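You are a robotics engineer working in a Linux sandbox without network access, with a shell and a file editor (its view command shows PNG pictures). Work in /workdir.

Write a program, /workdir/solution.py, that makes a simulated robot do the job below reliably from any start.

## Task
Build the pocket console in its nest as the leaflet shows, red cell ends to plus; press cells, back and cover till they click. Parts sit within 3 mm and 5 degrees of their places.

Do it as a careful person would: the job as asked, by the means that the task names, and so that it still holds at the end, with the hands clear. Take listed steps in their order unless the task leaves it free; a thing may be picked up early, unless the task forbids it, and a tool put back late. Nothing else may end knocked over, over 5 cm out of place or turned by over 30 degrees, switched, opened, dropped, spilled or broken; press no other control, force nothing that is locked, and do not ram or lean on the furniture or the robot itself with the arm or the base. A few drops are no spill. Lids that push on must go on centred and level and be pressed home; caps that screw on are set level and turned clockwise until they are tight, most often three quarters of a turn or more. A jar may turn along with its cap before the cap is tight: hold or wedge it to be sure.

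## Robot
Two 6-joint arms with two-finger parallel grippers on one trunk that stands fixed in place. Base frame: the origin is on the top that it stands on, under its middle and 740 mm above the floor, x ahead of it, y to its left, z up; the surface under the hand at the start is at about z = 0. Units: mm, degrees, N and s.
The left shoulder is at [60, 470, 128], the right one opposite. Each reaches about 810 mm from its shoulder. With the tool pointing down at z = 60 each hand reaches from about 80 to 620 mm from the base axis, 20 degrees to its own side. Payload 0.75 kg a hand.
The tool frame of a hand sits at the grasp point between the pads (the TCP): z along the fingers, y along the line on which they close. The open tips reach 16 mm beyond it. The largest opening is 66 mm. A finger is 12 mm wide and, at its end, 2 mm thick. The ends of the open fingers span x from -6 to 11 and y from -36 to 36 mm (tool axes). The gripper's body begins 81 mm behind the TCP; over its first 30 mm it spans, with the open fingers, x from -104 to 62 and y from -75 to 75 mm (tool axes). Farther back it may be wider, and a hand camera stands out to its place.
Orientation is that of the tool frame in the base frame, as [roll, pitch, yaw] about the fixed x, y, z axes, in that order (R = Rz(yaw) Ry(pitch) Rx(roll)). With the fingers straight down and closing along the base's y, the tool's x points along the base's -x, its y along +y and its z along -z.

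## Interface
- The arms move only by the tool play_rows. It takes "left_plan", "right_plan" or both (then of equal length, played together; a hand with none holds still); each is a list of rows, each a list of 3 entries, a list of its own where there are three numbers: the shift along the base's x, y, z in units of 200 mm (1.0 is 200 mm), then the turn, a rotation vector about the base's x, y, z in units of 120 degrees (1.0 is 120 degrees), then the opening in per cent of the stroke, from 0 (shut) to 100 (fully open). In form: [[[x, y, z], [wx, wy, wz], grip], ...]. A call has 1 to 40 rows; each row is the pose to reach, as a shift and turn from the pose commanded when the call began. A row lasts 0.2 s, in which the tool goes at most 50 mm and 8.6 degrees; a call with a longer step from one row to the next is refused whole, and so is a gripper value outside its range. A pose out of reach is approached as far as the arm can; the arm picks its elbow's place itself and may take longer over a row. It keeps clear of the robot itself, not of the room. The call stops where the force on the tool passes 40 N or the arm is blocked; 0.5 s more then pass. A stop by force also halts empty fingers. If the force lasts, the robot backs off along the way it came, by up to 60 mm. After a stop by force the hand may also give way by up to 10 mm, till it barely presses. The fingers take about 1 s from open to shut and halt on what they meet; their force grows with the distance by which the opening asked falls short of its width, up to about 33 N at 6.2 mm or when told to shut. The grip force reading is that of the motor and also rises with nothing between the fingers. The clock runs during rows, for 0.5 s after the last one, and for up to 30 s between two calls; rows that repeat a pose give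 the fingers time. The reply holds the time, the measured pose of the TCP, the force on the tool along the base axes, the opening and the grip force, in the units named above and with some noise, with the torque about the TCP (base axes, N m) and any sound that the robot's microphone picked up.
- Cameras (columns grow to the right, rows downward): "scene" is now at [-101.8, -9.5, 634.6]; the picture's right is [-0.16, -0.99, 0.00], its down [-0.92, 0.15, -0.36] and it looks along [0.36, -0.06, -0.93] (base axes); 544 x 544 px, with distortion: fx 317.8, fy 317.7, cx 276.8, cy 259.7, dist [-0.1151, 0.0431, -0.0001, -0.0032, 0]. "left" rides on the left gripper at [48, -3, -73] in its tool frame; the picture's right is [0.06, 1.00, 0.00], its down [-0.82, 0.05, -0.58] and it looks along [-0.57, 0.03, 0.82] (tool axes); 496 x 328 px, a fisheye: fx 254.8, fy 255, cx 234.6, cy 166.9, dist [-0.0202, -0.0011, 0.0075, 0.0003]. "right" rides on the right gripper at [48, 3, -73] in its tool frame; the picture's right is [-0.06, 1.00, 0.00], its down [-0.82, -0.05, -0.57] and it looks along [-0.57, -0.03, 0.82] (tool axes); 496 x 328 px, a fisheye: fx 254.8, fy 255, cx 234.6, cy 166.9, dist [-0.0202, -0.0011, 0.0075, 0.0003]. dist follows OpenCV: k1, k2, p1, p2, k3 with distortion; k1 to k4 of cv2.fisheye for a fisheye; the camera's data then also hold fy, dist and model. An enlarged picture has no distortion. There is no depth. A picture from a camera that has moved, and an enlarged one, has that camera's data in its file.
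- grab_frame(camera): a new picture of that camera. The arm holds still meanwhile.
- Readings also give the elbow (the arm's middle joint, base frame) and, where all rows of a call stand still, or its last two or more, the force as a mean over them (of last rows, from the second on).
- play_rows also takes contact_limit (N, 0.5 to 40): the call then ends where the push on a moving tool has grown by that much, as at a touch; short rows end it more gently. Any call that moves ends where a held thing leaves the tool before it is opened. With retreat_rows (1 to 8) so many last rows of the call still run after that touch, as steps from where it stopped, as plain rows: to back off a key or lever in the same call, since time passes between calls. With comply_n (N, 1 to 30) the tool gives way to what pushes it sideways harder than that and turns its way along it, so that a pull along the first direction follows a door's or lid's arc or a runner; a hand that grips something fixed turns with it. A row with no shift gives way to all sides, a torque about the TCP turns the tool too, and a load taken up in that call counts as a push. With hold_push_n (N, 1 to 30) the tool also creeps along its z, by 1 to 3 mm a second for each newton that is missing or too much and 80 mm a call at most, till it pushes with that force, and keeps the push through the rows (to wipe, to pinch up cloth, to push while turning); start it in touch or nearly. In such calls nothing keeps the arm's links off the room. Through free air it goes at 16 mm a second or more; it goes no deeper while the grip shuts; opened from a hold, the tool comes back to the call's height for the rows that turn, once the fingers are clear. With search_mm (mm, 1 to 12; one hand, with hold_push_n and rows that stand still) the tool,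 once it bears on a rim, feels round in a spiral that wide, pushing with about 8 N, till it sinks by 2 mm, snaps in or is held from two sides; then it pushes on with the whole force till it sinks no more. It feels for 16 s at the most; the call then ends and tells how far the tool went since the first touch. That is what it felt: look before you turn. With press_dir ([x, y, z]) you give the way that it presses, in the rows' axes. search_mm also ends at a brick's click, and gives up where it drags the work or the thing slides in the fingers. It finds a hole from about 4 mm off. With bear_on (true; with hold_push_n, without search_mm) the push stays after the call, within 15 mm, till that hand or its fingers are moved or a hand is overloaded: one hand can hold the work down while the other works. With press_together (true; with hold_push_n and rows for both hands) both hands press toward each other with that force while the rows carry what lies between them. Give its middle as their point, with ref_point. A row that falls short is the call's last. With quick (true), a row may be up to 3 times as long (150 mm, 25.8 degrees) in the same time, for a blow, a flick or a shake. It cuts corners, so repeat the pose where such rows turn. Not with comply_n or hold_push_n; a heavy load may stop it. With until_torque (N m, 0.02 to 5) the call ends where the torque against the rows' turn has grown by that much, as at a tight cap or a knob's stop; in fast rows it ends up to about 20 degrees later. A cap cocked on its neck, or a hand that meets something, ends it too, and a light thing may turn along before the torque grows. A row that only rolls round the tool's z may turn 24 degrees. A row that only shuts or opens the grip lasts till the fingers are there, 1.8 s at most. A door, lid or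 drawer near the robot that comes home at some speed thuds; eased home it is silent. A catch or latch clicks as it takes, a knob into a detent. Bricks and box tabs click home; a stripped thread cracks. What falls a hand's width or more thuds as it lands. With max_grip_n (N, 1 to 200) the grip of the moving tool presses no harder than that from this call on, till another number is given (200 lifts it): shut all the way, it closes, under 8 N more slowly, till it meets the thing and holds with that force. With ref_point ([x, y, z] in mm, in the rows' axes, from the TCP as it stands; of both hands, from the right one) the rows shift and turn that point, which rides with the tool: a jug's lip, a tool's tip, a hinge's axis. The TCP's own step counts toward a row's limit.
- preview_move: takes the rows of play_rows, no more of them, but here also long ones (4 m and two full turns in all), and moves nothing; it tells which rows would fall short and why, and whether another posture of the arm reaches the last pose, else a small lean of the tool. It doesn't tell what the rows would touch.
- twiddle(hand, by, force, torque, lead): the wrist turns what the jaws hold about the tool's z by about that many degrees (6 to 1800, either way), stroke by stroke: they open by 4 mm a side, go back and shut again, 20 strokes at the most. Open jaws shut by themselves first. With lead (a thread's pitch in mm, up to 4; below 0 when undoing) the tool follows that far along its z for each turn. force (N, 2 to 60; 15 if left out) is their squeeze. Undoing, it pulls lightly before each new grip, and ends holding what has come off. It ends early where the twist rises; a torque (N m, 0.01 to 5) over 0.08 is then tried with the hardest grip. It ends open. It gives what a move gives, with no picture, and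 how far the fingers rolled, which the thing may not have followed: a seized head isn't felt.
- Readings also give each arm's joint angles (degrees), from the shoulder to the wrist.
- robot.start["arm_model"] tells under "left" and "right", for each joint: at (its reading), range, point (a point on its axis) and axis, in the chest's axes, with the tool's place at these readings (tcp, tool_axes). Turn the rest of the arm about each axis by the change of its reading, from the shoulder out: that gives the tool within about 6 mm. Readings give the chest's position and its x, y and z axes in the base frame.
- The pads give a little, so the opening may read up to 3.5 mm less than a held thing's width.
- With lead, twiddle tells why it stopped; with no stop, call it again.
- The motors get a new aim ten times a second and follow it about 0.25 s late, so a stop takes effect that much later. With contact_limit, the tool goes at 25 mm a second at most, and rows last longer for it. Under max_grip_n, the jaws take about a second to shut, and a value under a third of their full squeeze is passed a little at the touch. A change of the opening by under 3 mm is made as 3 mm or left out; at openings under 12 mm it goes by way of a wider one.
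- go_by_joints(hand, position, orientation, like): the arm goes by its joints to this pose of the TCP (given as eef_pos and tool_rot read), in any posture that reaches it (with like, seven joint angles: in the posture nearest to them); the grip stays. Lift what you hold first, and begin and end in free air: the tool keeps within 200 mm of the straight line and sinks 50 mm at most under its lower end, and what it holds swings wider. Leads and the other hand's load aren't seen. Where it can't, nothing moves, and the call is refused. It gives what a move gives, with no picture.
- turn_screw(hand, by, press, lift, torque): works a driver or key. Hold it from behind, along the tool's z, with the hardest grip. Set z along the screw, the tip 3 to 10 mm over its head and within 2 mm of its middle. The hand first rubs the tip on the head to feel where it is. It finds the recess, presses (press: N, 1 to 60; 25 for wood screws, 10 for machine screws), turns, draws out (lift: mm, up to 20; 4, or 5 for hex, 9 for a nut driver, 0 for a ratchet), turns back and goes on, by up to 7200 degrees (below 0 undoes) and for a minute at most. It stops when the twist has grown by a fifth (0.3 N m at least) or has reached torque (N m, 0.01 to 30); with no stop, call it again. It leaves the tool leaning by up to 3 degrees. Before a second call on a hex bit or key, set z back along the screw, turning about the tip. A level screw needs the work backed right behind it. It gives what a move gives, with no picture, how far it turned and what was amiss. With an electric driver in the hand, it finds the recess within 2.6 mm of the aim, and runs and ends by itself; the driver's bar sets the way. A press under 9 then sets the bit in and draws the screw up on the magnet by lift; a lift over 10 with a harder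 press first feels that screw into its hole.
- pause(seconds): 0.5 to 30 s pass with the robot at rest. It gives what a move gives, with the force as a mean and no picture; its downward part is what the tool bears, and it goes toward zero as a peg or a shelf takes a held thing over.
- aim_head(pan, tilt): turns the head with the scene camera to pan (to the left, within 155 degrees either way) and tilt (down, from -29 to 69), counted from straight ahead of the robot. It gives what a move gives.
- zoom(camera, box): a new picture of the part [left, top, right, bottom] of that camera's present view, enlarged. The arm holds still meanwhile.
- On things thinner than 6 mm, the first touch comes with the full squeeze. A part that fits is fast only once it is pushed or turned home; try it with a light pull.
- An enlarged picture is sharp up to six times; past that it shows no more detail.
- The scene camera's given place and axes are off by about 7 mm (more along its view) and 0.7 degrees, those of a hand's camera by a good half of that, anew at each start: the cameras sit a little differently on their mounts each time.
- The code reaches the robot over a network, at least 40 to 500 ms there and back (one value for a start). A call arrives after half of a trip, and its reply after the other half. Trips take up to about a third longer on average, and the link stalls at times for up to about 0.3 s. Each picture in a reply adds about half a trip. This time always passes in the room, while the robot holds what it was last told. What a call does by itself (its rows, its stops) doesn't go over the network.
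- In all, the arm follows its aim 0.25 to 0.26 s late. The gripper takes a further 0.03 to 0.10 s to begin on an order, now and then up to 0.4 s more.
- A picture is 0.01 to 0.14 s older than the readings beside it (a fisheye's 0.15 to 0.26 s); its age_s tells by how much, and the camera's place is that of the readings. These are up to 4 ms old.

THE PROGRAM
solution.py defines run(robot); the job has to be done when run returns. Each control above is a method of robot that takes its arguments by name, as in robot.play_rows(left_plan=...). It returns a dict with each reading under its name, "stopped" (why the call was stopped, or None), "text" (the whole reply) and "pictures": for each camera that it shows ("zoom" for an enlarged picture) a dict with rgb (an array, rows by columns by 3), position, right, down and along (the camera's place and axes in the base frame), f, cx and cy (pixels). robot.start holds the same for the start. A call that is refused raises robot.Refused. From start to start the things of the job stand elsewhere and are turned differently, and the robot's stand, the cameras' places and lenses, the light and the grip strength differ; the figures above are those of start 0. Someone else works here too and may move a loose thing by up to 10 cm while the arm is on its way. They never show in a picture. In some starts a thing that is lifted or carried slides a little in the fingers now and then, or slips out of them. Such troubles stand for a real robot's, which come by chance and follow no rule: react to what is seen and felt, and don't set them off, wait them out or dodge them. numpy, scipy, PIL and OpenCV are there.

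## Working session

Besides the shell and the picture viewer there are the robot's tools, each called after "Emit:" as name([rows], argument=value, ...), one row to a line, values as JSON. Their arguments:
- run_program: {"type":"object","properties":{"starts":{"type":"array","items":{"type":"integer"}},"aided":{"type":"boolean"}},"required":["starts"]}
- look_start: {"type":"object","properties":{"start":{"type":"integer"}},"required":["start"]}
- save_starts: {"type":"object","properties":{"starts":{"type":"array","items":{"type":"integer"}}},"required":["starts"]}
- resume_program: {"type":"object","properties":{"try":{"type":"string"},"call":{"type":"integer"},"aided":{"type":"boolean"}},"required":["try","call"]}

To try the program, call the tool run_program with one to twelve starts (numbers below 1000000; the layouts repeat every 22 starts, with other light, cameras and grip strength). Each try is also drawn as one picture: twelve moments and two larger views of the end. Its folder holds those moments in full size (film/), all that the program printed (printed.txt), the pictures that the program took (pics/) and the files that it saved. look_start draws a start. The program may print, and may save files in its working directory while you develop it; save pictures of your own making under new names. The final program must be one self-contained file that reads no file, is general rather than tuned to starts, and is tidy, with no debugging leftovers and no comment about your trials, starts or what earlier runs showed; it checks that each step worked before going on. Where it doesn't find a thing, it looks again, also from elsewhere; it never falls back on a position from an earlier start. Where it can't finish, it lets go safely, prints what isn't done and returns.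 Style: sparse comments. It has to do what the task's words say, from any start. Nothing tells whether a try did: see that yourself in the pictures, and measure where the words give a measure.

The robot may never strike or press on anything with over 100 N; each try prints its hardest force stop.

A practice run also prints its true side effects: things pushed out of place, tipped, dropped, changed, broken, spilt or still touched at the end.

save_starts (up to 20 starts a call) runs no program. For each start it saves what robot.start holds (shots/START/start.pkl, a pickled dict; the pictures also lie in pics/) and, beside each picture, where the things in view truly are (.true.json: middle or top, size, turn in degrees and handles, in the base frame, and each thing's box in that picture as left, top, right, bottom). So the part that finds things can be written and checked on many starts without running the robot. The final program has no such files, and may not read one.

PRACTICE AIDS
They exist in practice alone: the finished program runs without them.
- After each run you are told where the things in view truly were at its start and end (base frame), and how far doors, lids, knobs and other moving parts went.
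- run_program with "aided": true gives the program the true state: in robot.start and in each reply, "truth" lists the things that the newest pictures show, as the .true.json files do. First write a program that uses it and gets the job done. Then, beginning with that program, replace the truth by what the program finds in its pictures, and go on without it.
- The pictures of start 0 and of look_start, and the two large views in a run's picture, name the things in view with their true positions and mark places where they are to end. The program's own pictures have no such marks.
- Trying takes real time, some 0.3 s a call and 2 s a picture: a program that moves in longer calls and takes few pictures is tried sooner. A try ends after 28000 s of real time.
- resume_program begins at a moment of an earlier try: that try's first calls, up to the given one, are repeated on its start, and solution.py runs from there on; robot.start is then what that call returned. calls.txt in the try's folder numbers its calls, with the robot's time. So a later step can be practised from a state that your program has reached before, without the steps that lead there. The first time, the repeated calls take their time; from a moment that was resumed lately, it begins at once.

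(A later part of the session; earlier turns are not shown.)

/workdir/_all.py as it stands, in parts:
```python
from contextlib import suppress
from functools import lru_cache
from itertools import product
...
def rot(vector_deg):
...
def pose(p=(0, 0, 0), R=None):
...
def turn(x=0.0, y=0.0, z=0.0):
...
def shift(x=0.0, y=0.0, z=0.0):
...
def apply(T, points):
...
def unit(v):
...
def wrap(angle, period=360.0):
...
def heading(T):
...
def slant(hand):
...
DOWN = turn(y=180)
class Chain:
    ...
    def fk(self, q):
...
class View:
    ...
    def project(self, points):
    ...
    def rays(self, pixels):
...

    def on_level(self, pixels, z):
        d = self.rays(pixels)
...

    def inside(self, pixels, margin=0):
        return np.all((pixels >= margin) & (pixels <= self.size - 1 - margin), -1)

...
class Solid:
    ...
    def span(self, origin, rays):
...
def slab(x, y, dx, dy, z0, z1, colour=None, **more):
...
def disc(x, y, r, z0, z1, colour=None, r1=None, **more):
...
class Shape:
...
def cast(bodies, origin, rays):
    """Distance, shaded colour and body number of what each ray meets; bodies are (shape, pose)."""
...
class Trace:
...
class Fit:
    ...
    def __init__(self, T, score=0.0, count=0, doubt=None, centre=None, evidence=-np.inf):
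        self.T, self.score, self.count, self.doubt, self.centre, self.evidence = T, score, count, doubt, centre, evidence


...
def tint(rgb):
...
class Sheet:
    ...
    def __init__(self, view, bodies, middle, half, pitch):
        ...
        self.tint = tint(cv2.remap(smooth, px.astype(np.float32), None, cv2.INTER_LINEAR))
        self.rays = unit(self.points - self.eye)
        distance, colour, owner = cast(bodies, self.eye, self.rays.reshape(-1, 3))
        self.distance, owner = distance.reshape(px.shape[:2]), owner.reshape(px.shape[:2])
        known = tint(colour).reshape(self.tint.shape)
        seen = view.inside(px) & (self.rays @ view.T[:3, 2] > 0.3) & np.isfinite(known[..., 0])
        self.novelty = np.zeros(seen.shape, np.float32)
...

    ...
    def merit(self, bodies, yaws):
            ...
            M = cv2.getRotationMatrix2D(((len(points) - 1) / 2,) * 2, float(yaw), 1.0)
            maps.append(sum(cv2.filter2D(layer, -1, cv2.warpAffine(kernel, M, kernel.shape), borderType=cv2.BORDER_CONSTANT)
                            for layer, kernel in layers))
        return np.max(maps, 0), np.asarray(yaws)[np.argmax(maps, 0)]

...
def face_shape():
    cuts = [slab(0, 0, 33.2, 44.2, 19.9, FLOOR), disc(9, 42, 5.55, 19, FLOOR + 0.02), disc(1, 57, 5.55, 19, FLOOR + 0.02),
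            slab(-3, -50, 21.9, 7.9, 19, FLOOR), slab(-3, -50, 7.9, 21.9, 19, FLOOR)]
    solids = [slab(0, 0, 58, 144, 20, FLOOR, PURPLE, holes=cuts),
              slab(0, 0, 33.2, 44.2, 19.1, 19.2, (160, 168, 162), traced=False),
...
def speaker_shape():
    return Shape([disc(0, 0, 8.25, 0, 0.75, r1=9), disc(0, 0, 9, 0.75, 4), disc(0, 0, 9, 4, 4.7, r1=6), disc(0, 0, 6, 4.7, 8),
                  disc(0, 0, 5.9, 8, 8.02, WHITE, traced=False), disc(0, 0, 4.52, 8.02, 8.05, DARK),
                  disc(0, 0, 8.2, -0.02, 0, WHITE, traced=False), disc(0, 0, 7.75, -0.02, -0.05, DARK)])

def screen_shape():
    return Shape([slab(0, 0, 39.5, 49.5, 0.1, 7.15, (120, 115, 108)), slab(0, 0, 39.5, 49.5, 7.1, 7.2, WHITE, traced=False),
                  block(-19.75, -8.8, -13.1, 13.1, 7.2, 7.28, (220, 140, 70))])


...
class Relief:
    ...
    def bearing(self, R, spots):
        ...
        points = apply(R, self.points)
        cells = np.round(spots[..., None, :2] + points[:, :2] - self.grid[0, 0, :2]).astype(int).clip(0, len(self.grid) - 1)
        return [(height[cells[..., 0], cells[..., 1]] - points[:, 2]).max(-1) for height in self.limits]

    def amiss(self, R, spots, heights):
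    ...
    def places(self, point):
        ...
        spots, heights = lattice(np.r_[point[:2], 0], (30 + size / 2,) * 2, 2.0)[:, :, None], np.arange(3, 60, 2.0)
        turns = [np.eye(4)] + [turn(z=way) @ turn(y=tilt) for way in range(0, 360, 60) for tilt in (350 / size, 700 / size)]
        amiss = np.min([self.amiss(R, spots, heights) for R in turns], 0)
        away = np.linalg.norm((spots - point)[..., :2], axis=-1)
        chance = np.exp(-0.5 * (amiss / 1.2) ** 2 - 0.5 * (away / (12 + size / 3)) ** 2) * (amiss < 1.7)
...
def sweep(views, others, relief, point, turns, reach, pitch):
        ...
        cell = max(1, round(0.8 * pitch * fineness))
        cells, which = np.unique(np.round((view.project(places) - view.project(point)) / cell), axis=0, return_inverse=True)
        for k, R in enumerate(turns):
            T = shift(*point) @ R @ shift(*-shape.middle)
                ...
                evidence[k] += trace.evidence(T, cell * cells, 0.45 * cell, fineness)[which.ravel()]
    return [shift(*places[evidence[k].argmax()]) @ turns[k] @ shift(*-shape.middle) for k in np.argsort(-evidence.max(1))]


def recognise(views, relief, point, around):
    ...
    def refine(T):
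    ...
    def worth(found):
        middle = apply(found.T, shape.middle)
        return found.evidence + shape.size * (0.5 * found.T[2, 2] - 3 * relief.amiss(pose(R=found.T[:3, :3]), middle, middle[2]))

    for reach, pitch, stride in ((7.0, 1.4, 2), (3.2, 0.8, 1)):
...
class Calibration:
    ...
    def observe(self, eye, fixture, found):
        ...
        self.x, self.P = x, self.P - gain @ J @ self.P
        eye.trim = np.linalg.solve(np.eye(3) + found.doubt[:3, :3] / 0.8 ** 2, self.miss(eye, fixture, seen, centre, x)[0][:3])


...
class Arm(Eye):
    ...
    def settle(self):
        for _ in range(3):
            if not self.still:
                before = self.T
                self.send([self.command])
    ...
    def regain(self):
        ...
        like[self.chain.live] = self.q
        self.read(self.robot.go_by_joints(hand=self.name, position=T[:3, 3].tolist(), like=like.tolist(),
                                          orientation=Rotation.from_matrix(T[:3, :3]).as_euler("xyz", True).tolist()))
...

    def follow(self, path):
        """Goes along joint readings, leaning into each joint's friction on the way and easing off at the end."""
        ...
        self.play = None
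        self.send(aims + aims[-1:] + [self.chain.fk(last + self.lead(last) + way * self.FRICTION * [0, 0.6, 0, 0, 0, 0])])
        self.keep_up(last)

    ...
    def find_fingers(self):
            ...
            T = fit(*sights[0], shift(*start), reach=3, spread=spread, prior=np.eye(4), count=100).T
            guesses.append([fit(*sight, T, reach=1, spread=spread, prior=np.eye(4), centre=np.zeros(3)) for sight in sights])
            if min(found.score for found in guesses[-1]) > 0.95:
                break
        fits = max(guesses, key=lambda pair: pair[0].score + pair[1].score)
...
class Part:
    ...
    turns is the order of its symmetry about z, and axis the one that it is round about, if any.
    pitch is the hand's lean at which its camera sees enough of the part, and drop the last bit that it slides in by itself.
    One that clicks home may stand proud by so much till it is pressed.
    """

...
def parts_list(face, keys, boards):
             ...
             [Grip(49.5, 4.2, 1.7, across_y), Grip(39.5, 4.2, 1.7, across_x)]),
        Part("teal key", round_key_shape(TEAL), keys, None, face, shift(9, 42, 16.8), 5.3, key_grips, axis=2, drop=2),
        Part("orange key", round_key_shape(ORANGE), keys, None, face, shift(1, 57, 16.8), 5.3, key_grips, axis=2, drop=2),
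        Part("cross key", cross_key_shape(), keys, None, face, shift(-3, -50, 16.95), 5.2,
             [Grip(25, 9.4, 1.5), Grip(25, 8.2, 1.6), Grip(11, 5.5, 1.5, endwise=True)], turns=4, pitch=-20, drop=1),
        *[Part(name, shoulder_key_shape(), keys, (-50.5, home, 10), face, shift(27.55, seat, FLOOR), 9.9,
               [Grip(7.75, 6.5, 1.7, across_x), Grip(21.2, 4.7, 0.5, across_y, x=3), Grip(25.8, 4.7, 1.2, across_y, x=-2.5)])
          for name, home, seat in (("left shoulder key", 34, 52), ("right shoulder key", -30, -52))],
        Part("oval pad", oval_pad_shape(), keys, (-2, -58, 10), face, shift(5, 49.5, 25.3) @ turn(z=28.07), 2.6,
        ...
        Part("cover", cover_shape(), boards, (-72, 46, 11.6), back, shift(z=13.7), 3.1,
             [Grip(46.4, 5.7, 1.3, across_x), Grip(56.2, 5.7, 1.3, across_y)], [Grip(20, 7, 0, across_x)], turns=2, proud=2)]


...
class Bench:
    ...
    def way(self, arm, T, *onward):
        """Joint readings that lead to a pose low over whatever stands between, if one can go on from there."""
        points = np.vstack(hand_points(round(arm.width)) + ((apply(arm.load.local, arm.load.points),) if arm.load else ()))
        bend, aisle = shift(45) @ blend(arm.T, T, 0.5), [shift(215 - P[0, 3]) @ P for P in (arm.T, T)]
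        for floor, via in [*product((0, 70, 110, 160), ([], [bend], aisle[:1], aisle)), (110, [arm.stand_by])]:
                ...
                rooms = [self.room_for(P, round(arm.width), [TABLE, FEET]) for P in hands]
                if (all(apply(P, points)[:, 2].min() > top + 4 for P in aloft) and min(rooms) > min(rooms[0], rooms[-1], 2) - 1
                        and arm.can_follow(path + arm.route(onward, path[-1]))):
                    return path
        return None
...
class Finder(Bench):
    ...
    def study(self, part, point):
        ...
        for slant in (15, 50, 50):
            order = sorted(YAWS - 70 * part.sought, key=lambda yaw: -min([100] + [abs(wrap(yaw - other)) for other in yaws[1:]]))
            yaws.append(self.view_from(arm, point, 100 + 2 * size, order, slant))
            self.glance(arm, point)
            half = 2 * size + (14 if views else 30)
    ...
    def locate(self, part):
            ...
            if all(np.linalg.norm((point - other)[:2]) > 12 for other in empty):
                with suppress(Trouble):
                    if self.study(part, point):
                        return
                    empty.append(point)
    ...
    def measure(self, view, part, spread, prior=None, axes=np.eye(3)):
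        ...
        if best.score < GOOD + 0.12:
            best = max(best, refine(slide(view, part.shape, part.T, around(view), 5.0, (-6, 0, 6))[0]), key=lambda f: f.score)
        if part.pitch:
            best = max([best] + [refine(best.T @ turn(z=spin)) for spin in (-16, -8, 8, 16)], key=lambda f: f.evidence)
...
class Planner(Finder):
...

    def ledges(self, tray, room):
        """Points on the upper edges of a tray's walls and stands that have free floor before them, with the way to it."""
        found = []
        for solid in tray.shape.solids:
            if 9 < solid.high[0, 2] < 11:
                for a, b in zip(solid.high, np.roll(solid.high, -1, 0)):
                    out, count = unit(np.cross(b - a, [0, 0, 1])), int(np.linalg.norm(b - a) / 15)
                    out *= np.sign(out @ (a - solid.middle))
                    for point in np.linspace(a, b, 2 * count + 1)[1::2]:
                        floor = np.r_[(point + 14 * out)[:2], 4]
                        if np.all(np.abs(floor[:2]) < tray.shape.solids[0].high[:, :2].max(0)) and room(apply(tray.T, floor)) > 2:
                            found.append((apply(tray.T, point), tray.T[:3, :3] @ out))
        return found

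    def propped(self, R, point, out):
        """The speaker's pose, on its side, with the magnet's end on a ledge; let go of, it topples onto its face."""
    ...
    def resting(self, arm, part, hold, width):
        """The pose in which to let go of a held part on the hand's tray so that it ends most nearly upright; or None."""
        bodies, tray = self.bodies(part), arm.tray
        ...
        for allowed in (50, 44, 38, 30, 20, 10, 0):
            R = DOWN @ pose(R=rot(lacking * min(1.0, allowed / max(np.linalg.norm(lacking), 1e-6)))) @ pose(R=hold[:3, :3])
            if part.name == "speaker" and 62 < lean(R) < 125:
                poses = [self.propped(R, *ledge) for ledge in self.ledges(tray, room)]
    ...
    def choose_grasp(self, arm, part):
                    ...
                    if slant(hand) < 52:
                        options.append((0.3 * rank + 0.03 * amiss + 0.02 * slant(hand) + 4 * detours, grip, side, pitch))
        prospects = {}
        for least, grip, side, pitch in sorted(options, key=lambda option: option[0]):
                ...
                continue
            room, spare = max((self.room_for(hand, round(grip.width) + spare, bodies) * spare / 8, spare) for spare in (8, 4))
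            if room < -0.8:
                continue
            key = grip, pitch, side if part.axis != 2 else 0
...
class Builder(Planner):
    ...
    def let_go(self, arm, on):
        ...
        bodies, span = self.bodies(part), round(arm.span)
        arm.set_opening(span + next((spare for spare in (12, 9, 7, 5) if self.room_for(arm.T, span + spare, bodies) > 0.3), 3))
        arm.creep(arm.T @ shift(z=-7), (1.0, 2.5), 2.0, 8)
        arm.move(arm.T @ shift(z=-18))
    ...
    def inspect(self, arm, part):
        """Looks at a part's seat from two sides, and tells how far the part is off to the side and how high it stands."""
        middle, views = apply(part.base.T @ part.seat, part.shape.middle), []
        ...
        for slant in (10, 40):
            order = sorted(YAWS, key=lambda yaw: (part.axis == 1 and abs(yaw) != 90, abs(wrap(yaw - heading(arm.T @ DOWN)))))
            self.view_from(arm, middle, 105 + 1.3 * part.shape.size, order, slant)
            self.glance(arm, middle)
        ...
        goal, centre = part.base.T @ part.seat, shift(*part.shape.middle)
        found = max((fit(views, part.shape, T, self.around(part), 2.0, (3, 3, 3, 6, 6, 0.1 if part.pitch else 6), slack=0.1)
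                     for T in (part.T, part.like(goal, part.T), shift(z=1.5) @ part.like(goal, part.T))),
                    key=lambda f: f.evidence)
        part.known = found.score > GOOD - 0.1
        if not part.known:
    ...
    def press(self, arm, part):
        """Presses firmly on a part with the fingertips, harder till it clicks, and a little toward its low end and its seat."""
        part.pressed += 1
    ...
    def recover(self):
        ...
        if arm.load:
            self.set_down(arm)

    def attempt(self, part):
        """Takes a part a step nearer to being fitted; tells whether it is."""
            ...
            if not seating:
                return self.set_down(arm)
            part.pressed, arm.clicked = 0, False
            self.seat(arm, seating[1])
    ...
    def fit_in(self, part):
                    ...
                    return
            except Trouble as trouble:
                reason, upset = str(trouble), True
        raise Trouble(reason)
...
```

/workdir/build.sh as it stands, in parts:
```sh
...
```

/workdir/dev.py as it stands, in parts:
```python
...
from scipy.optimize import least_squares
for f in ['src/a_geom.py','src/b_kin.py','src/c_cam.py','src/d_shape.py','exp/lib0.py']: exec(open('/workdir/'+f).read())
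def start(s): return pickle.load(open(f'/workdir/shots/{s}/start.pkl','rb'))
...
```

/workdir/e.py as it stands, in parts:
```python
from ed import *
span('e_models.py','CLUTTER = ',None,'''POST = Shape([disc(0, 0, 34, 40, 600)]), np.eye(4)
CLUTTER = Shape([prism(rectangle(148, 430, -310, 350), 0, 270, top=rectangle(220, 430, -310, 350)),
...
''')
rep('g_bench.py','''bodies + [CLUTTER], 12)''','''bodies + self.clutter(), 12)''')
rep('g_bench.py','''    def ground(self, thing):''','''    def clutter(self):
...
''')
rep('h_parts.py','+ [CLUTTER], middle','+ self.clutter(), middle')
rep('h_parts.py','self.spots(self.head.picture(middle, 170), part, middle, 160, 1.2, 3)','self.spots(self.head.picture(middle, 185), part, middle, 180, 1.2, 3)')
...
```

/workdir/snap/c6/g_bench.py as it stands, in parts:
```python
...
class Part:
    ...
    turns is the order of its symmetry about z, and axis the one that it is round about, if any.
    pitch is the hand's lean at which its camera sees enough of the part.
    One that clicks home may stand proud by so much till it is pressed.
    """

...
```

```bash
cd /workdir && python - <<'E'
from ed import *
rep('a_geom.py','from contextlib import suppress\n','''"""Builds the pocket console in its nest, part by part in the leaflet's order.

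Solid models of the kit are fitted to the cameras' pictures, which both places the things and calibrates the arms.
Each part is found, gripped, measured in the hand, lowered into its seat, pressed if it has to click, and inspected.
"""

from contextlib import suppress
''')
span('c_cam.py','    def on_level(','    def inside(','')
rep('d_shape.py','''        self.T, self.score, self.count, self.doubt, self.centre, self.evidence = T, score, count, doubt, centre, evidence
''','''        self.T, self.score, self.count = T, score, count
        self.doubt, self.centre, self.evidence = doubt, centre, evidence
''')
rep('d_tint.py','''        self.rays = unit(self.points - self.eye)
        distance, colour, owner = cast(bodies, self.eye, self.rays.reshape(-1, 3))
        self.distance, owner = distance.reshape(px.shape[:2]), owner.reshape(px.shape[:2])
        known = tint(colour).reshape(self.tint.shape)
        seen = view.inside(px) & (self.rays @''','''        rays = unit(self.points - self.eye)
        _, colour, owner = cast(bodies, self.eye, rays.reshape(-1, 3))
        known, owner = tint(colour).reshape(self.tint.shape), owner.reshape(px.shape[:2])
        seen = view.inside(px) & (rays @''')
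rep('d_tint.py','''            maps.append(sum(cv2.filter2D(layer, -1, cv2.warpAffine(kernel, M, kernel.shape), borderType=cv2.BORDER_CONSTANT)
                            for layer, kernel in layers))
''','''            maps.append(sum(cv2.filter2D(layer, -1, cv2.warpAffine(kernel, M, kernel.shape),
                                         borderType=cv2.BORDER_CONSTANT) for layer, kernel in layers))
''')
rep('e_models.py','''    cuts = [slab(0, 0, 33.2, 44.2, 19.9, FLOOR), disc(9, 42, 5.55, 19, FLOOR + 0.02), disc(1, 57, 5.55, 19, FLOOR + 0.02),
''','''    cuts = [slab(0, 0, 33.2, 44.2, 19.9, FLOOR),
            disc(9, 42, 5.55, 19, FLOOR + 0.02), disc(1, 57, 5.55, 19, FLOOR + 0.02),
''')
rep('e_models.py','''    return Shape([disc(0, 0, 8.25, 0, 0.75, r1=9), disc(0, 0, 9, 0.75, 4), disc(0, 0, 9, 4, 4.7, r1=6), disc(0, 0, 6, 4.7, 8),
''','''    return Shape([disc(0, 0, 8.25, 0, 0.75, r1=9), disc(0, 0, 9, 0.75, 4),
                  disc(0, 0, 9, 4, 4.7, r1=6), disc(0, 0, 6, 4.7, 8),
''')
rep('e_models.py','''(120, 115, 108)), slab(0, 0, 39.5, 49.5, 7.1, 7.2, WHITE, traced=False),
''','''(120, 115, 108)),
                  slab(0, 0, 39.5, 49.5, 7.1, 7.2, WHITE, traced=False),
''')
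rep('e_pose.py','''        cells = np.round(spots[..., None, :2] + points[:, :2] - self.grid[0, 0, :2]).astype(int).clip(0, len(self.grid) - 1)
''','''        cells = np.round(spots[..., None, :2] + points[:, :2] - self.grid[0, 0, :2]).astype(int)
        cells = cells.clip(0, len(self.grid) - 1)
''')
rep('e_pose.py','''        turns = [np.eye(4)] + [turn(z=way) @ turn(y=tilt) for way in range(0, 360, 60) for tilt in (350 / size, 700 / size)]
        amiss = np.min([self.amiss(R, spots, heights) for R in turns], 0)
''','''        tilted = [turn(z=way) @ turn(y=tilt) for way in range(0, 360, 60) for tilt in (350 / size, 700 / size)]
        amiss = np.min([self.amiss(R, spots, heights) for R in [np.eye(4)] + tilted], 0)
''')
rep('e_pose.py','''        cells, which = np.unique(np.round((view.project(places) - view.project(point)) / cell), axis=0, return_inverse=True)
''','''        offsets = view.project(places) - view.project(point)
        cells, which = np.unique(np.round(offsets / cell), axis=0, return_inverse=True)
''')
rep('e_pose.py','''    return [shift(*places[evidence[k].argmax()]) @ turns[k] @ shift(*-shape.middle) for k in np.argsort(-evidence.max(1))]
''','''    ranked = np.argsort(-evidence.max(1))
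    return [shift(*places[evidence[k].argmax()]) @ turns[k] @ shift(*-shape.middle) for k in ranked]
''')
rep('e_pose.py','''        return found.evidence + shape.size * (0.5 * found.T[2, 2] - 3 * relief.amiss(pose(R=found.T[:3, :3]), middle, middle[2]))
''','''        amiss = relief.amiss(pose(R=found.T[:3, :3]), middle, middle[2])
        return found.evidence + shape.size * (0.5 * found.T[2, 2] - 3 * amiss)
''')
rep('f_arm.py','''        eye.trim = np.linalg.solve(np.eye(3) + found.doubt[:3, :3] / 0.8 ** 2, self.miss(eye, fixture, seen, centre, x)[0][:3])
''','''        unexplained = self.miss(eye, fixture, seen, centre, x)[0][:3]
        eye.trim = np.linalg.solve(np.eye(3) + found.doubt[:3, :3] / 0.8 ** 2, unexplained)
''')
rep('f_arm.py','''        self.send(aims + aims[-1:] + [self.chain.fk(last + self.lead(last) + way * self.FRICTION * [0, 0.6, 0, 0, 0, 0])])
''','''        eased = self.chain.fk(last + self.lead(last) + way * self.FRICTION * [0, 0.6, 0, 0, 0, 0])
        self.send(aims + [aims[-1], eased])
''')
rep('f_arm.py','''            guesses.append([fit(*sight, T, reach=1, spread=spread, prior=np.eye(4), centre=np.zeros(3)) for sight in sights])
''','''            guesses.append([fit(*sight, T, reach=1, spread=spread, prior=np.eye(4), centre=np.zeros(3))
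                            for sight in sights])
''')
span('f_arm.py','        self.read(self.robot.go_by_joints(','    def follow(','''        angles = Rotation.from_matrix(T[:3, :3]).as_euler("xyz", True)
        with suppress(self.robot.Refused):
            self.read(self.robot.go_by_joints(hand=self.name, position=T[:3, 3].tolist(),
                                              orientation=angles.tolist(), like=like.tolist()))
            self.command, self.lost, self.play = T, False, None

''')
rep('g_bench.py','''    pitch is the hand's lean at which its camera sees enough of the part, and drop the last bit that it slides in by itself.
    One that clicks home may stand proud by so much till it is pressed.
''','''    pitch is the hand's lean at which its camera sees enough of the part.
    drop is the last bit that it slides in by itself, and proud how high it may stand till it is pressed home.
''')
rep('g_bench.py','''        Part("teal key", round_key_shape(TEAL), keys, None, face, shift(9, 42, 16.8), 5.3, key_grips, axis=2, drop=2),
        Part("orange key", round_key_shape(ORANGE), keys, None, face, shift(1, 57, 16.8), 5.3, key_grips, axis=2, drop=2),
''','''        *[Part(name, round_key_shape(paint), keys, None, face, shift(x, y, 16.8), 5.3, key_grips, axis=2, drop=2)
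          for name, paint, x, y in (("teal key", TEAL, 9, 42), ("orange key", ORANGE, 1, 57))],
''')
rep('g_bench.py','''Grip(21.2, 4.7, 0.5, across_y, x=3), Grip(25.8,''','''Grip(21.2, 4.7, 0.5, across_y, x=3),
                Grip(25.8,''')
rep('g_bench.py','''Grip(56.2, 5.7, 1.3, across_y)], [Grip(20, 7, 0, across_x)], turns=2''','''Grip(56.2, 5.7, 1.3, across_y)],
             [Grip(20, 7, 0, across_x)], turns=2''')
rep('g_bench.py','''        points = np.vstack(hand_points(round(arm.width)) + ((apply(arm.load.local, arm.load.points),) if arm.load else ()))
''','''        load = [apply(arm.load.local, arm.load.points)] if arm.load else []
        points = np.vstack([*hand_points(round(arm.width)), *load])
''')
rep('g_bench.py','''                if (all(apply(P, points)[:, 2].min() > top + 4 for P in aloft) and min(rooms) > min(rooms[0], rooms[-1], 2) - 1
''','''                if (all(apply(P, points)[:, 2].min() > top + 4 for P in aloft)
                        and min(rooms) > min(rooms[0], rooms[-1], 2) - 1
''')
rep('h_parts.py','''            order = sorted(YAWS - 70 * part.sought, key=lambda yaw: -min([100] + [abs(wrap(yaw - other)) for other in yaws[1:]]))
''','''            order = sorted(YAWS - 70 * part.sought,
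                           key=lambda yaw: -min([100] + [abs(wrap(yaw - other)) for other in yaws[1:]]))
''')
rep('h_parts.py','''            best = max(best, refine(slide(view, part.shape, part.T, around(view), 5.0, (-6, 0, 6))[0]), key=lambda f: f.score)
''','''            shifted = slide(view, part.shape, part.T, around(view), 5.0, (-6, 0, 6))[0]
            best = max(best, refine(shifted), key=lambda f: f.score)
''')
span('i_plan.py','    def ledges(','    def propped(','''    def ledges(self, tray, room):
        """Points on the upper edges of a tray's walls and stands with free floor before them, and the way to it."""
        found, bounds = [], tray.shape.solids[0].high[:, :2].max(0)
        for solid in tray.shape.solids:
            if 9 < solid.high[0, 2] < 11:
                for a, b in zip(solid.high, np.roll(solid.high, -1, 0)):
                    out, count = unit(np.cross(b - a, [0, 0, 1])), int(np.linalg.norm(b - a) / 15)
                    out *= np.sign(out @ (a - solid.middle))
                    for point in np.linspace(a, b, 2 * count + 1)[1::2]:
                        floor = np.r_[(point + 14 * out)[:2], 4]
                        if np.all(np.abs(floor[:2]) < bounds) and room(apply(tray.T, floor)) > 2:
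                            found.append((apply(tray.T, point), tray.T[:3, :3] @ out))
        return found

''')
rep('i_plan.py','''"""The pose in which to let go of a held part on the hand's tray so that it ends most nearly upright; or None."""''','''"""The pose in which to let go of a held part on the hand's tray so that it ends most upright; or None."""''')
rep('i_plan.py','''            R = DOWN @ pose(R=rot(lacking * min(1.0, allowed / max(np.linalg.norm(lacking), 1e-6)))) @ pose(R=hold[:3, :3])
''','''            R = DOWN @ pose(R=rot(unit(lacking) * min(np.linalg.norm(lacking), allowed)) @ hold[:3, :3])
''')
rep('i_plan.py','''                        options.append((0.3 * rank + 0.03 * amiss + 0.02 * slant(hand) + 4 * detours, grip, side, pitch))
''','''                        least = 0.3 * rank + 0.03 * amiss + 0.02 * slant(hand) + 4 * detours
                        options.append((least, grip, side, pitch))
''')
rep('i_plan.py','''* spare / 8, spare) for spare in (8, 4))
''','''* spare / 8, spare)
                              for spare in (8, 4))
''')
rep('j_job.py','''        arm.set_opening(span + next((spare for spare in (12, 9, 7, 5) if self.room_for(arm.T, span + spare, bodies) > 0.3), 3))
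''','''        spares = (spare for spare in (12, 9, 7, 5) if self.room_for(arm.T, span + spare, bodies) > 0.3)
        arm.set_opening(span + next(spares, 3))
''')
rep('j_job.py','''"""Looks at a part's seat from two sides, and tells how far the part is off to the side and how high it stands."""''','''"""Looks at a part's seat from two sides; tells how far the part is off to the side and how high it stands."""''')
rep('j_job.py','''            order = sorted(YAWS, key=lambda yaw: (part.axis == 1 and abs(yaw) != 90, abs(wrap(yaw - heading(arm.T @ DOWN)))))
''','''            now = heading(arm.T @ DOWN)
            order = sorted(YAWS, key=lambda yaw: (part.axis == 1 and abs(yaw) != 90, abs(wrap(yaw - now))))
''')
rep('j_job.py','''        found = max((fit(views, part.shape, T, self.around(part), 2.0, (3, 3, 3, 6, 6, 0.1 if part.pitch else 6), slack=0.1)
                     for T in (part.T, part.like(goal, part.T), shift(z=1.5) @ part.like(goal, part.T))),
                    key=lambda f: f.evidence)
''','''        seated, spread = part.like(goal, part.T), (3, 3, 3, 6, 6, 0.1 if part.pitch else 6)
        found = max((fit(views, part.shape, T, self.around(part), 2.0, spread, slack=0.1)
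                     for T in (part.T, seated, shift(z=1.5) @ seated)), key=lambda f: f.evidence)
''')
rep('j_job.py','''"""Presses firmly on a part with the fingertips, harder till it clicks, and a little toward its low end and its seat."""''','''"""Presses on a part with the fingertips, harder till it clicks, a little toward its low end and its seat."""''')
rep('j_job.py','''                return self.set_down(arm)
            part.pressed''','''                self.set_down(arm)
                return False
            part.pressed''')
rep('j_job.py','''            except Trouble as trouble:
                reason, upset''','''            except (Trouble, self.robot.Refused) as trouble:
                reason, upset''')
rep('j_job.py','''        for _ in range(3):
            with suppress(Trouble):
                if arm.load or''','''        for _ in range(3):
            with suppress(Trouble, self.robot.Refused):
                if arm.load or''')
rep('j_job.py','''        with suppress(Trouble):
            if arm.load:
                arm.guide(shift(z=-arm.T''','''        with suppress(Trouble, self.robot.Refused):
            if arm.load:
                arm.guide(shift(z=-arm.T''')
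rep('j_job.py','''    except Trouble as trouble:
        print(''','''    except (Trouble, robot.Refused) as trouble:
        print(''')
E
cat src/*.py > _all.py; awk 'length>120{print FILENAME":"FNR": "length}' src/*.py; python -c "import _all"; grep -n "\.rays\b\|\.distance\b" src/*.py | cut -c1-140; sed -n 1,30p mock.py; diff <(cat snap/c11/*.py) _all.py | grep -c '^[<>]'
```

```text
src/a_geom.py:15:from scipy.spatial.distance import cdist
src/d_shape.py:156:        rays = np.vstack([unit(world - eye), view.rays(px + 1.2 * normal), view.rays(px - 1.2 * normal)])
src/d_shape.py:314:            eye, swing = view.T[:3, 3], between(*view.rays([at, at + offsets[k]]))
"""python mock.py START [file]: runs solution.py on a crude local robot"""
import sys,os,pickle,json,glob,time,copy
import numpy as np
S=int(sys.argv[1]); path=os.path.abspath(sys.argv[2] if len(sys.argv)>2 else 'solution.py')
os.makedirs(f'/workdir/mockrun/{S}',exist_ok=True); os.chdir(f'/workdir/mockrun/{S}')
for f in glob.glob('*'): os.remove(f)
exec(compile(''.join(open(f).read() for f in sorted(glob.glob('/workdir/src/[a-g]_*.py'))),'mocksrc','exec'))
rng=np.random.default_rng(S)
class Robot:
    class Refused(Exception): pass
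    def __init__(s):
        s.start=st=pickle.load(open(f'/workdir/shots/{S}/start.pkl','rb')); s.t=0.0; s.n=0
        th={}
        for f in sorted(glob.glob(f'/workdir/shots/{S}/pics/*.true.json')):
            for t in json.load(open(f))['things']:
                if abs(t['centre'][1])<450: th[t['name']]=t
        P=lambda n:shift(*th[n]['centre'][:2])@turn(z=th[n]['yaw']+90)
        class Fx: pass
        s.fx=[Fx(),Fx(),Fx()]
        for f,T in zip(s.fx,(P('console face') if 'console face' in th else shift(170,-30),P('screen module')@shift(-52,-46),P('console main board')@shift(-2,0))): f.T=T
        s.parts=parts_list(*s.fx); s.static=[TABLE,FEET,(face_shape(),s.fx[0].T),(nest_shape(),s.fx[0].T),(key_tray_shape(),s.fx[1].T),(board_tray_shape(),s.fx[2].T)]
        s.pose={}
        for p in s.parts:
            if p.on: s.pose[p]=p.T
            if p.name=='back': s.pose[p]=P('console back')@shift(z=4)
            if not p.on:
                t=[v for k,v in th.items() if p.name.split()[0] in k][0]; best=None
                for az in range(0,360,15):
                    T=shift(*t['centre'])@turn(z=az)@turn(y=t['tilt'])@turn(z=t['yaw']-az)@shift(*-p.shape.middle)
                    c=min(sh.clearance(apply(inv(B)@T,p.points),3) for sh,B in s.static)+rng.random()*.2
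137
```

```bash
cd /workdir && ./build.sh e1 m.py && (time OMP_NUM_THREADS=1 python mock.py 3 m.py) 2>&1 | tail -8; grep -c . mockrun/3/say.txt; grep "attempt\|Error\|CRASH" mockrun/3/say.txt | cut -c1-120; sed -n 1,20p _all.py
```

```text
  mock: t=612 overlap -5.0 at [154. -21.  38.] board [16]
gave up near cell the near cell was not gripped
gave up back the back does not stay in its seat
sim 915 real 151
board [-0.2 -5.   1.7 -0.  -0.   0. ]; far cell [ 0.2  5.  -1.7  0.  -0.  -0. ]; near cell [-1.1 13.1 -0.9 -0.   0.  89.4]; 
real	2m31.883s
user	2m25.914s
sys	0m4.557s
344
   8+86 #25  attempt board [58] -> True
  94+95 #43  attempt far cell [69] -> True
 189+108#61  attempt near cell [79] -> False
 298+118#85  attempt near cell [78] -> False
 416+120#109 attempt near cell [79] -> False
 536+56 #123 attempt near cell [33] -> False
 591+22 #125 attempt near cell [17] -> !! the near cell was not gripped
 620+45 #130 attempt back [36] -> False
 665+60 #141 attempt back [39] -> False
 725+59 #152 attempt back [38] -> False
 784+62 #163 attempt back [41] -> False
 846+63 #174 attempt back [41] -> False
"""Builds the pocket console in its nest, part by part in the leaflet's order.

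Solid models of the kit are fitted to the cameras' pictures, which both places the things and calibrates the arms.
Each part is found, gripped, measured in the hand, lowered into its seat, pressed if it has to click, and inspected.
"""

from contextlib import suppress
from functools import lru_cache
from itertools import product

import cv2
import numpy as np
from scipy import ndimage
from scipy.linalg import block_diag
from scipy.spatial.distance import cdist
from scipy.spatial.transform import Rotation


# ---------------------------------------------------------------- geometry
```

```bash
cd /workdir && cp mockrun/3/say.txt /tmp/say_new.txt && cat snap/c11/*.py exp/log.py exp/e1.py > m_old.py && (OMP_NUM_THREADS=1 python mock.py 3 m_old.py) 2>&1 | tail -5; grep "attempt\|Error\|CRASH" mockrun/3/say.txt | cut -c1-120; grep "SITS\|mock" /tmp/say_new.txt | head; sed -n 30,110p mock.py | cut -c1-220
```

```text
  mock: t=612 overlap -5.0 at [154. -21.  38.] board [16]
gave up near cell the near cell was not gripped
gave up back the back does not stay in its seat
sim 915 real 152
board [-0.2 -5.   1.7 -0.  -0.   0. ]; far cell [ 0.2  5.  -1.7  0.  -0.  -0. ]; near cell [-1.1 13.1 -0.9 -0.   0.  89.4];    8+86 #25  attempt board [58] -> True
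  94+95 #43  attempt far cell [69] -> True
 189+108#61  attempt near cell [79] -> False
 298+118#85  attempt near cell [78] -> False
 416+120#109 attempt near cell [79] -> False
 536+56 #123 attempt near cell [33] -> False
 591+22 #125 attempt near cell [17] -> !! the near cell was not gripped
 620+45 #130 attempt back [36] -> None
 665+60 #141 attempt back [39] -> None
 725+59 #152 attempt back [38] -> None
 784+62 #163 attempt back [41] -> None
 846+63 #174 attempt back [41] -> None
start 3 /workdir/mockrun/3
  94    #25    SITS board [0.3 0.5] [ 0.3  0.  -0.6  0.1 -0.9  0. ] 0.94 
 156    #39    SITS far cell [0.2 0.1] [ 0.1  0.1  0.1  0.  -0.   0.1] 0.97 
 189    #43    SITS far cell [0.3 0.4] [ 0.   0.3  0.4  0.2  0.  -0. ] 0.97 C
 263    #57    SITS near cell [0.2 0.3] [-0.2 -0.   0.3  0.1 -0.   0.1] 0.98 
 298    #61    SITS near cell [inf inf] [-0.2 -0.   0.3  0.1 -0.   0.1] 0.43 C
 383    #81    SITS near cell [0.  0.1] [ 0.   0.  -0.1  0.1 -0.   0.2] 0.99 
 416    #85    SITS near cell [inf inf] [ 0.   0.  -0.1  0.1 -0.   0.2] 0.43 C
 501    #105   SITS near cell [0.2 0.1] [-0.   0.2  0.1  0.2  0.  -0. ] 0.97 
 536    #109   SITS near cell [inf inf] [-0.   0.2  0.1  0.2  0.  -0. ] 0.4 C
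                    c=min(sh.clearance(apply(inv(B)@T,p.points),3) for sh,B in s.static)+rng.random()*.2
                    if best is None or c>best[0]: best=c,T
                s.pose[p]=best[1]; s.fall(p,False)
        s.A={}
        for n in('left','right'):
            a=Fx(); a.ch=Chain(st['arm_model'][n],shift(z=128)); a.cmd=pose(st[n+'_eef_pos'],Rotation.from_euler('xyz',st[n+'_tool_rot'],degrees=True).as_matrix())
            a.qc=a.ch.ik(a.cmd,np.array(st[n+'_joint angles'])[a.ch.live]); a.q=a.qc.copy(); a.off=rng.normal(size=6)*[.5,.4,.3,2.5,2.5,2.5]; a.w=66.; a.held=None; a.jit=np.zeros(3); a.mid=np.zeros(6); a.bias=rng.normal(
            a.cam=inv(a.cmd@TIP)@View(st['pictures'][n]).T; a.true=nudge(a.cam,rng.normal(size=6)*[2,2,2,.3,.3,.3]); s.A[n]=a
        s.head=View(st['pictures']['scene']).T; s.head_true=nudge(s.head,rng.normal(size=6)*[4,4,5,.4,.4,.4])
    def others(s,p): return s.static+[(o.shape,T) for o,T in s.pose.items() if o is not p]
    def fall(s,p,right=True):
        T=s.pose[p]
        if right:
            goal=(s.pose[p.base] if p.base in s.pose else p.base.T)@p.seat; d=gap(goal,p.like(T,goal))
            if np.linalg.norm(d[:2])<1.3 and abs(d[2])<3 and np.linalg.norm(d[3:])<25: s.pose[p]=p.like(goal,T); return
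        if right and lean(T)<32: m=apply(T,p.shape.middle); T=shift(*m)@pose(R=between(T[:3,2],[0,0,1]))@shift(*-m)@T
        c=lambda T:min(sh.clearance(apply(inv(B)@T,p.points),3) for sh,B in s.others(p)); k=0
        while c(T)<-.3 and k<8: T=shift(z=.2)@T; k+=1
        for _ in range(60):
            if c(shift(z=-.15)@T)<-.1: break
            T=shift(z=-max(.15,c(T)))@T
        s.pose[p]=T
    def hand(s,a): return a.ch.fk(a.q+a.off)@TIP
    def reply(s,**k):
        r=dict(time=s.t,stopped=None,text='',**k)
        for n,a in s.A.items():
            T=a.ch.fk(a.q); r.update({n+'_eef_pos':list(T[:3,3].round(1)),n+'_tool_rot':list(Rotation.from_matrix(T[:3,:3]).as_euler('xyz',degrees=True).round(1)),n+'_joint angles':list(np.insert(a.q,2,0).round(1)),n+'_g
        return r
    def preview_move(s,**k):
        n=[x for x in k if x.endswith('_plan')][0]; a=s.A[n[:-5]]; assert len(k[n])<=40; json.dumps(k)
        for d,w,_ in k[n]:
            H=nudge(a.cmd,np.r_[np.array(d)*200,np.array(w)*120])@TIP
            c=apply(H,Arm.HULL[:,:3])-[*a.ch.point[1][:2],30]; c[:,2]=np.maximum(c[:,2],0)
            if np.min(np.linalg.norm(c,axis=1)-Arm.HULL[:,3])<0: return {'text':'would fall short: no clear posture'}
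        return {'text':'every row is in reach'}
    def pause(s,seconds): s.t+=seconds; return s.reply()
    def go_by_joints(s,hand,position,orientation,like):
        a=s.A[hand]; a.cmd=pose(position,Rotation.from_euler('xyz',orientation,degrees=True).as_matrix()); s.t+=1; return s.reply()
    def aim_head(s,pan,tilt): return s.reply()
    def play_rows(s,**k):
        n=[x for x in k if x.endswith('_plan')][0]; rows=k[n]; a=s.A[n[:-5]]; C=last=a.cmd; assert 1<=len(rows)<=40; json.dumps(k)
        click=False; turned=any(np.any(w) and np.abs(w).max()>1e-7 for _,w,_ in rows); size=min(1,.3+np.linalg.norm(rows[-1][0])*200/3)
        a.jit=rng.uniform(-.35,.35,3) if turned else np.clip(a.jit+rng.normal(size=3)*.07*size,-.4,.4); a.mid+=rng.normal(size=6)*.03-.1*a.mid
        for i,(d,w,g) in enumerate(rows):
            T=nudge(C,np.r_[np.array(d)*200,np.array(w)*120]); e=gap(last,T); last=T; assert np.linalg.norm(e[:3])<=50 and np.linalg.norm(e[3:])<=8.6 and 0<=g<=100
            a.qc=a.ch.ik(nudge(T,np.r_[0,0,0,a.jit]),a.qc); assert np.all(a.qc>a.ch.range[:,0]) and np.all(a.qc<a.ch.range[:,1]),a.qc
            r=np.linalg.norm((T[:3,3]-a.ch.point[1])[:2]); x=a.qc-a.q-np.array([0,-.5-.0015*r,-.3,0,.02,0])-a.mid-a.bias; ins=np.clip(x,-a.band,a.band)
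            q0=a.q; dq=x-ins+(i==len(rows)-1)*(ins*np.array([.085,.03,.1,.2,.12,.2])+rng.normal(size=6)*.02); s.t+=.2
            def clear(q):
                H=a.ch.fk(q+a.off)@TIP; pts=apply(H,hand_points(round(a.w))[0])
                if a.held: pts=np.vstack([pts,apply(H@a.rel,a.held.points)])
                return (min(sh.clearance(apply(inv(B),pts),1) for sh,B in s.others(a.held)) if s.solid else 1),H
            c0,H0=clear(q0); c,H=clear(q0+dq); a.q=q0+dq; drop=H0[2,3]-H[2,3]
            if c<-.08 and drop>0 and (drop<4 or c0<.3) and c<c0-.01:
                click=click or drop>15
                up=np.linalg.solve(a.ch.forward(q0)[1],[0,0,1,0,0,0])
                for z in np.linspace(0,drop,8)[1:]:
                    a.q=q0+dq+up*z; c,H=clear(a.q)
                    if c>=min(-.08,c0): break
            if a.held: s.pose[a.held]=H@a.rel
            if c<-1.2: print(f'  mock: t={s.t:.0f} overlap {c:.1f} at',H[:3,3].round(),a.held and a.held.name,[k for k,(sh,B) in enumerate(s.others(a.held)) if sh.clearance(apply(inv(B)@H,hand_points(round(a.w))[0]),1)<-
        a.cmd=last; s.t+=.7; g=round(g*.66); H=s.hand(a)
        if a.held and g>a.w: p=a.held; a.held=None; s.fall(p)
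        if not a.held:
            for p,T in s.pose.items():
                L=apply(inv(H)@T,p.points); L=L[(abs(L[:,0])<5)&(L[:,2]<.1)&(L[:,2]>-25)&(abs(L[:,1])<a.w/2+1)]
                if len(L) and np.ptp(L[:,1])>g: a.held=p; a.rel=shift(y=-(L[:,1].max()+L[:,1].min())/2)@inv(H)@T; a.w=np.ptp(L[:,1])-.3; s.pose[p]=H@a.rel; break
            else: a.w=float(g)
        r=s.reply(); r['text']='click'*bool(click); return r
    def render(s,camera,box=None):
        d=dict(s.start['pictures'][camera]); v=View(d); bodies=s.others(None)
        if camera=='scene': v.T,true=s.head,s.head_true
        else: a=s.A[camera]; v.T=a.ch.fk(a.q)@TIP@a.cam; true=s.hand(a)@a.true; bodies=bodies+[(jaws(round(a.w*2)/2),s.hand(a))]
        T0=v.T; v.T=np.eye(4)
        if box is not None:
            r=v.rays(np.array([box[:2],box[2:],[box[0],box[3]],[box[2],box[1]]])); r=r[:,:2]/r[:,2:]; lo,hi=r.min(0),r.max(0); N=300; f=N/(hi-lo).max()
            d=dict(rgb=np.zeros((N,N,3)),f=f,cx=-lo[0]*f,cy=-lo[1]*f,right=d['right'],down=d['down'],along=d['along'],position=d['position']); v=View(d)
        v.T=true; px=np.stack(np.meshgrid(np.arange(v.size[0]),np.arange(v.size[1])),-1).reshape(-1,2)
        px=px+rng.uniform(-.5,.5,px.shape); rays=v.rays(px); dist,col,_=cast(bodies,true[:3,3],rays); p=true[:3,3]+rays*np.minimum(dist,1e4)[:,None]
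        col=np.where(np.isnan(col),np.where(np.abs(p[:,1:2])>360,60,150+14*np.sin(p[:,2:])*3),col)
        d['rgb']=np.clip(cv2.GaussianBlur(col.reshape(v.size[1],v.size[0],3),(0,0),.8)+rng.normal(size=(v.size[1],v.size[0],3))*2,0,255).astype(np.uint8)
```

```bash
cd /workdir && cat src/*.py > solution.py && mkdir -p snap/f1 && cp src/*.py snap/f1/ && md5sum solution.py && grep -n "open(\|pickle\|truth\|say(\|print(" solution.py
```

```text
a9fd1ab13e9a2766d11690981adc9d71  solution.py
2140:        print(f"Stopped because {trouble}. Not fitted: {', '.join(part.name for part in todo)}.")
```

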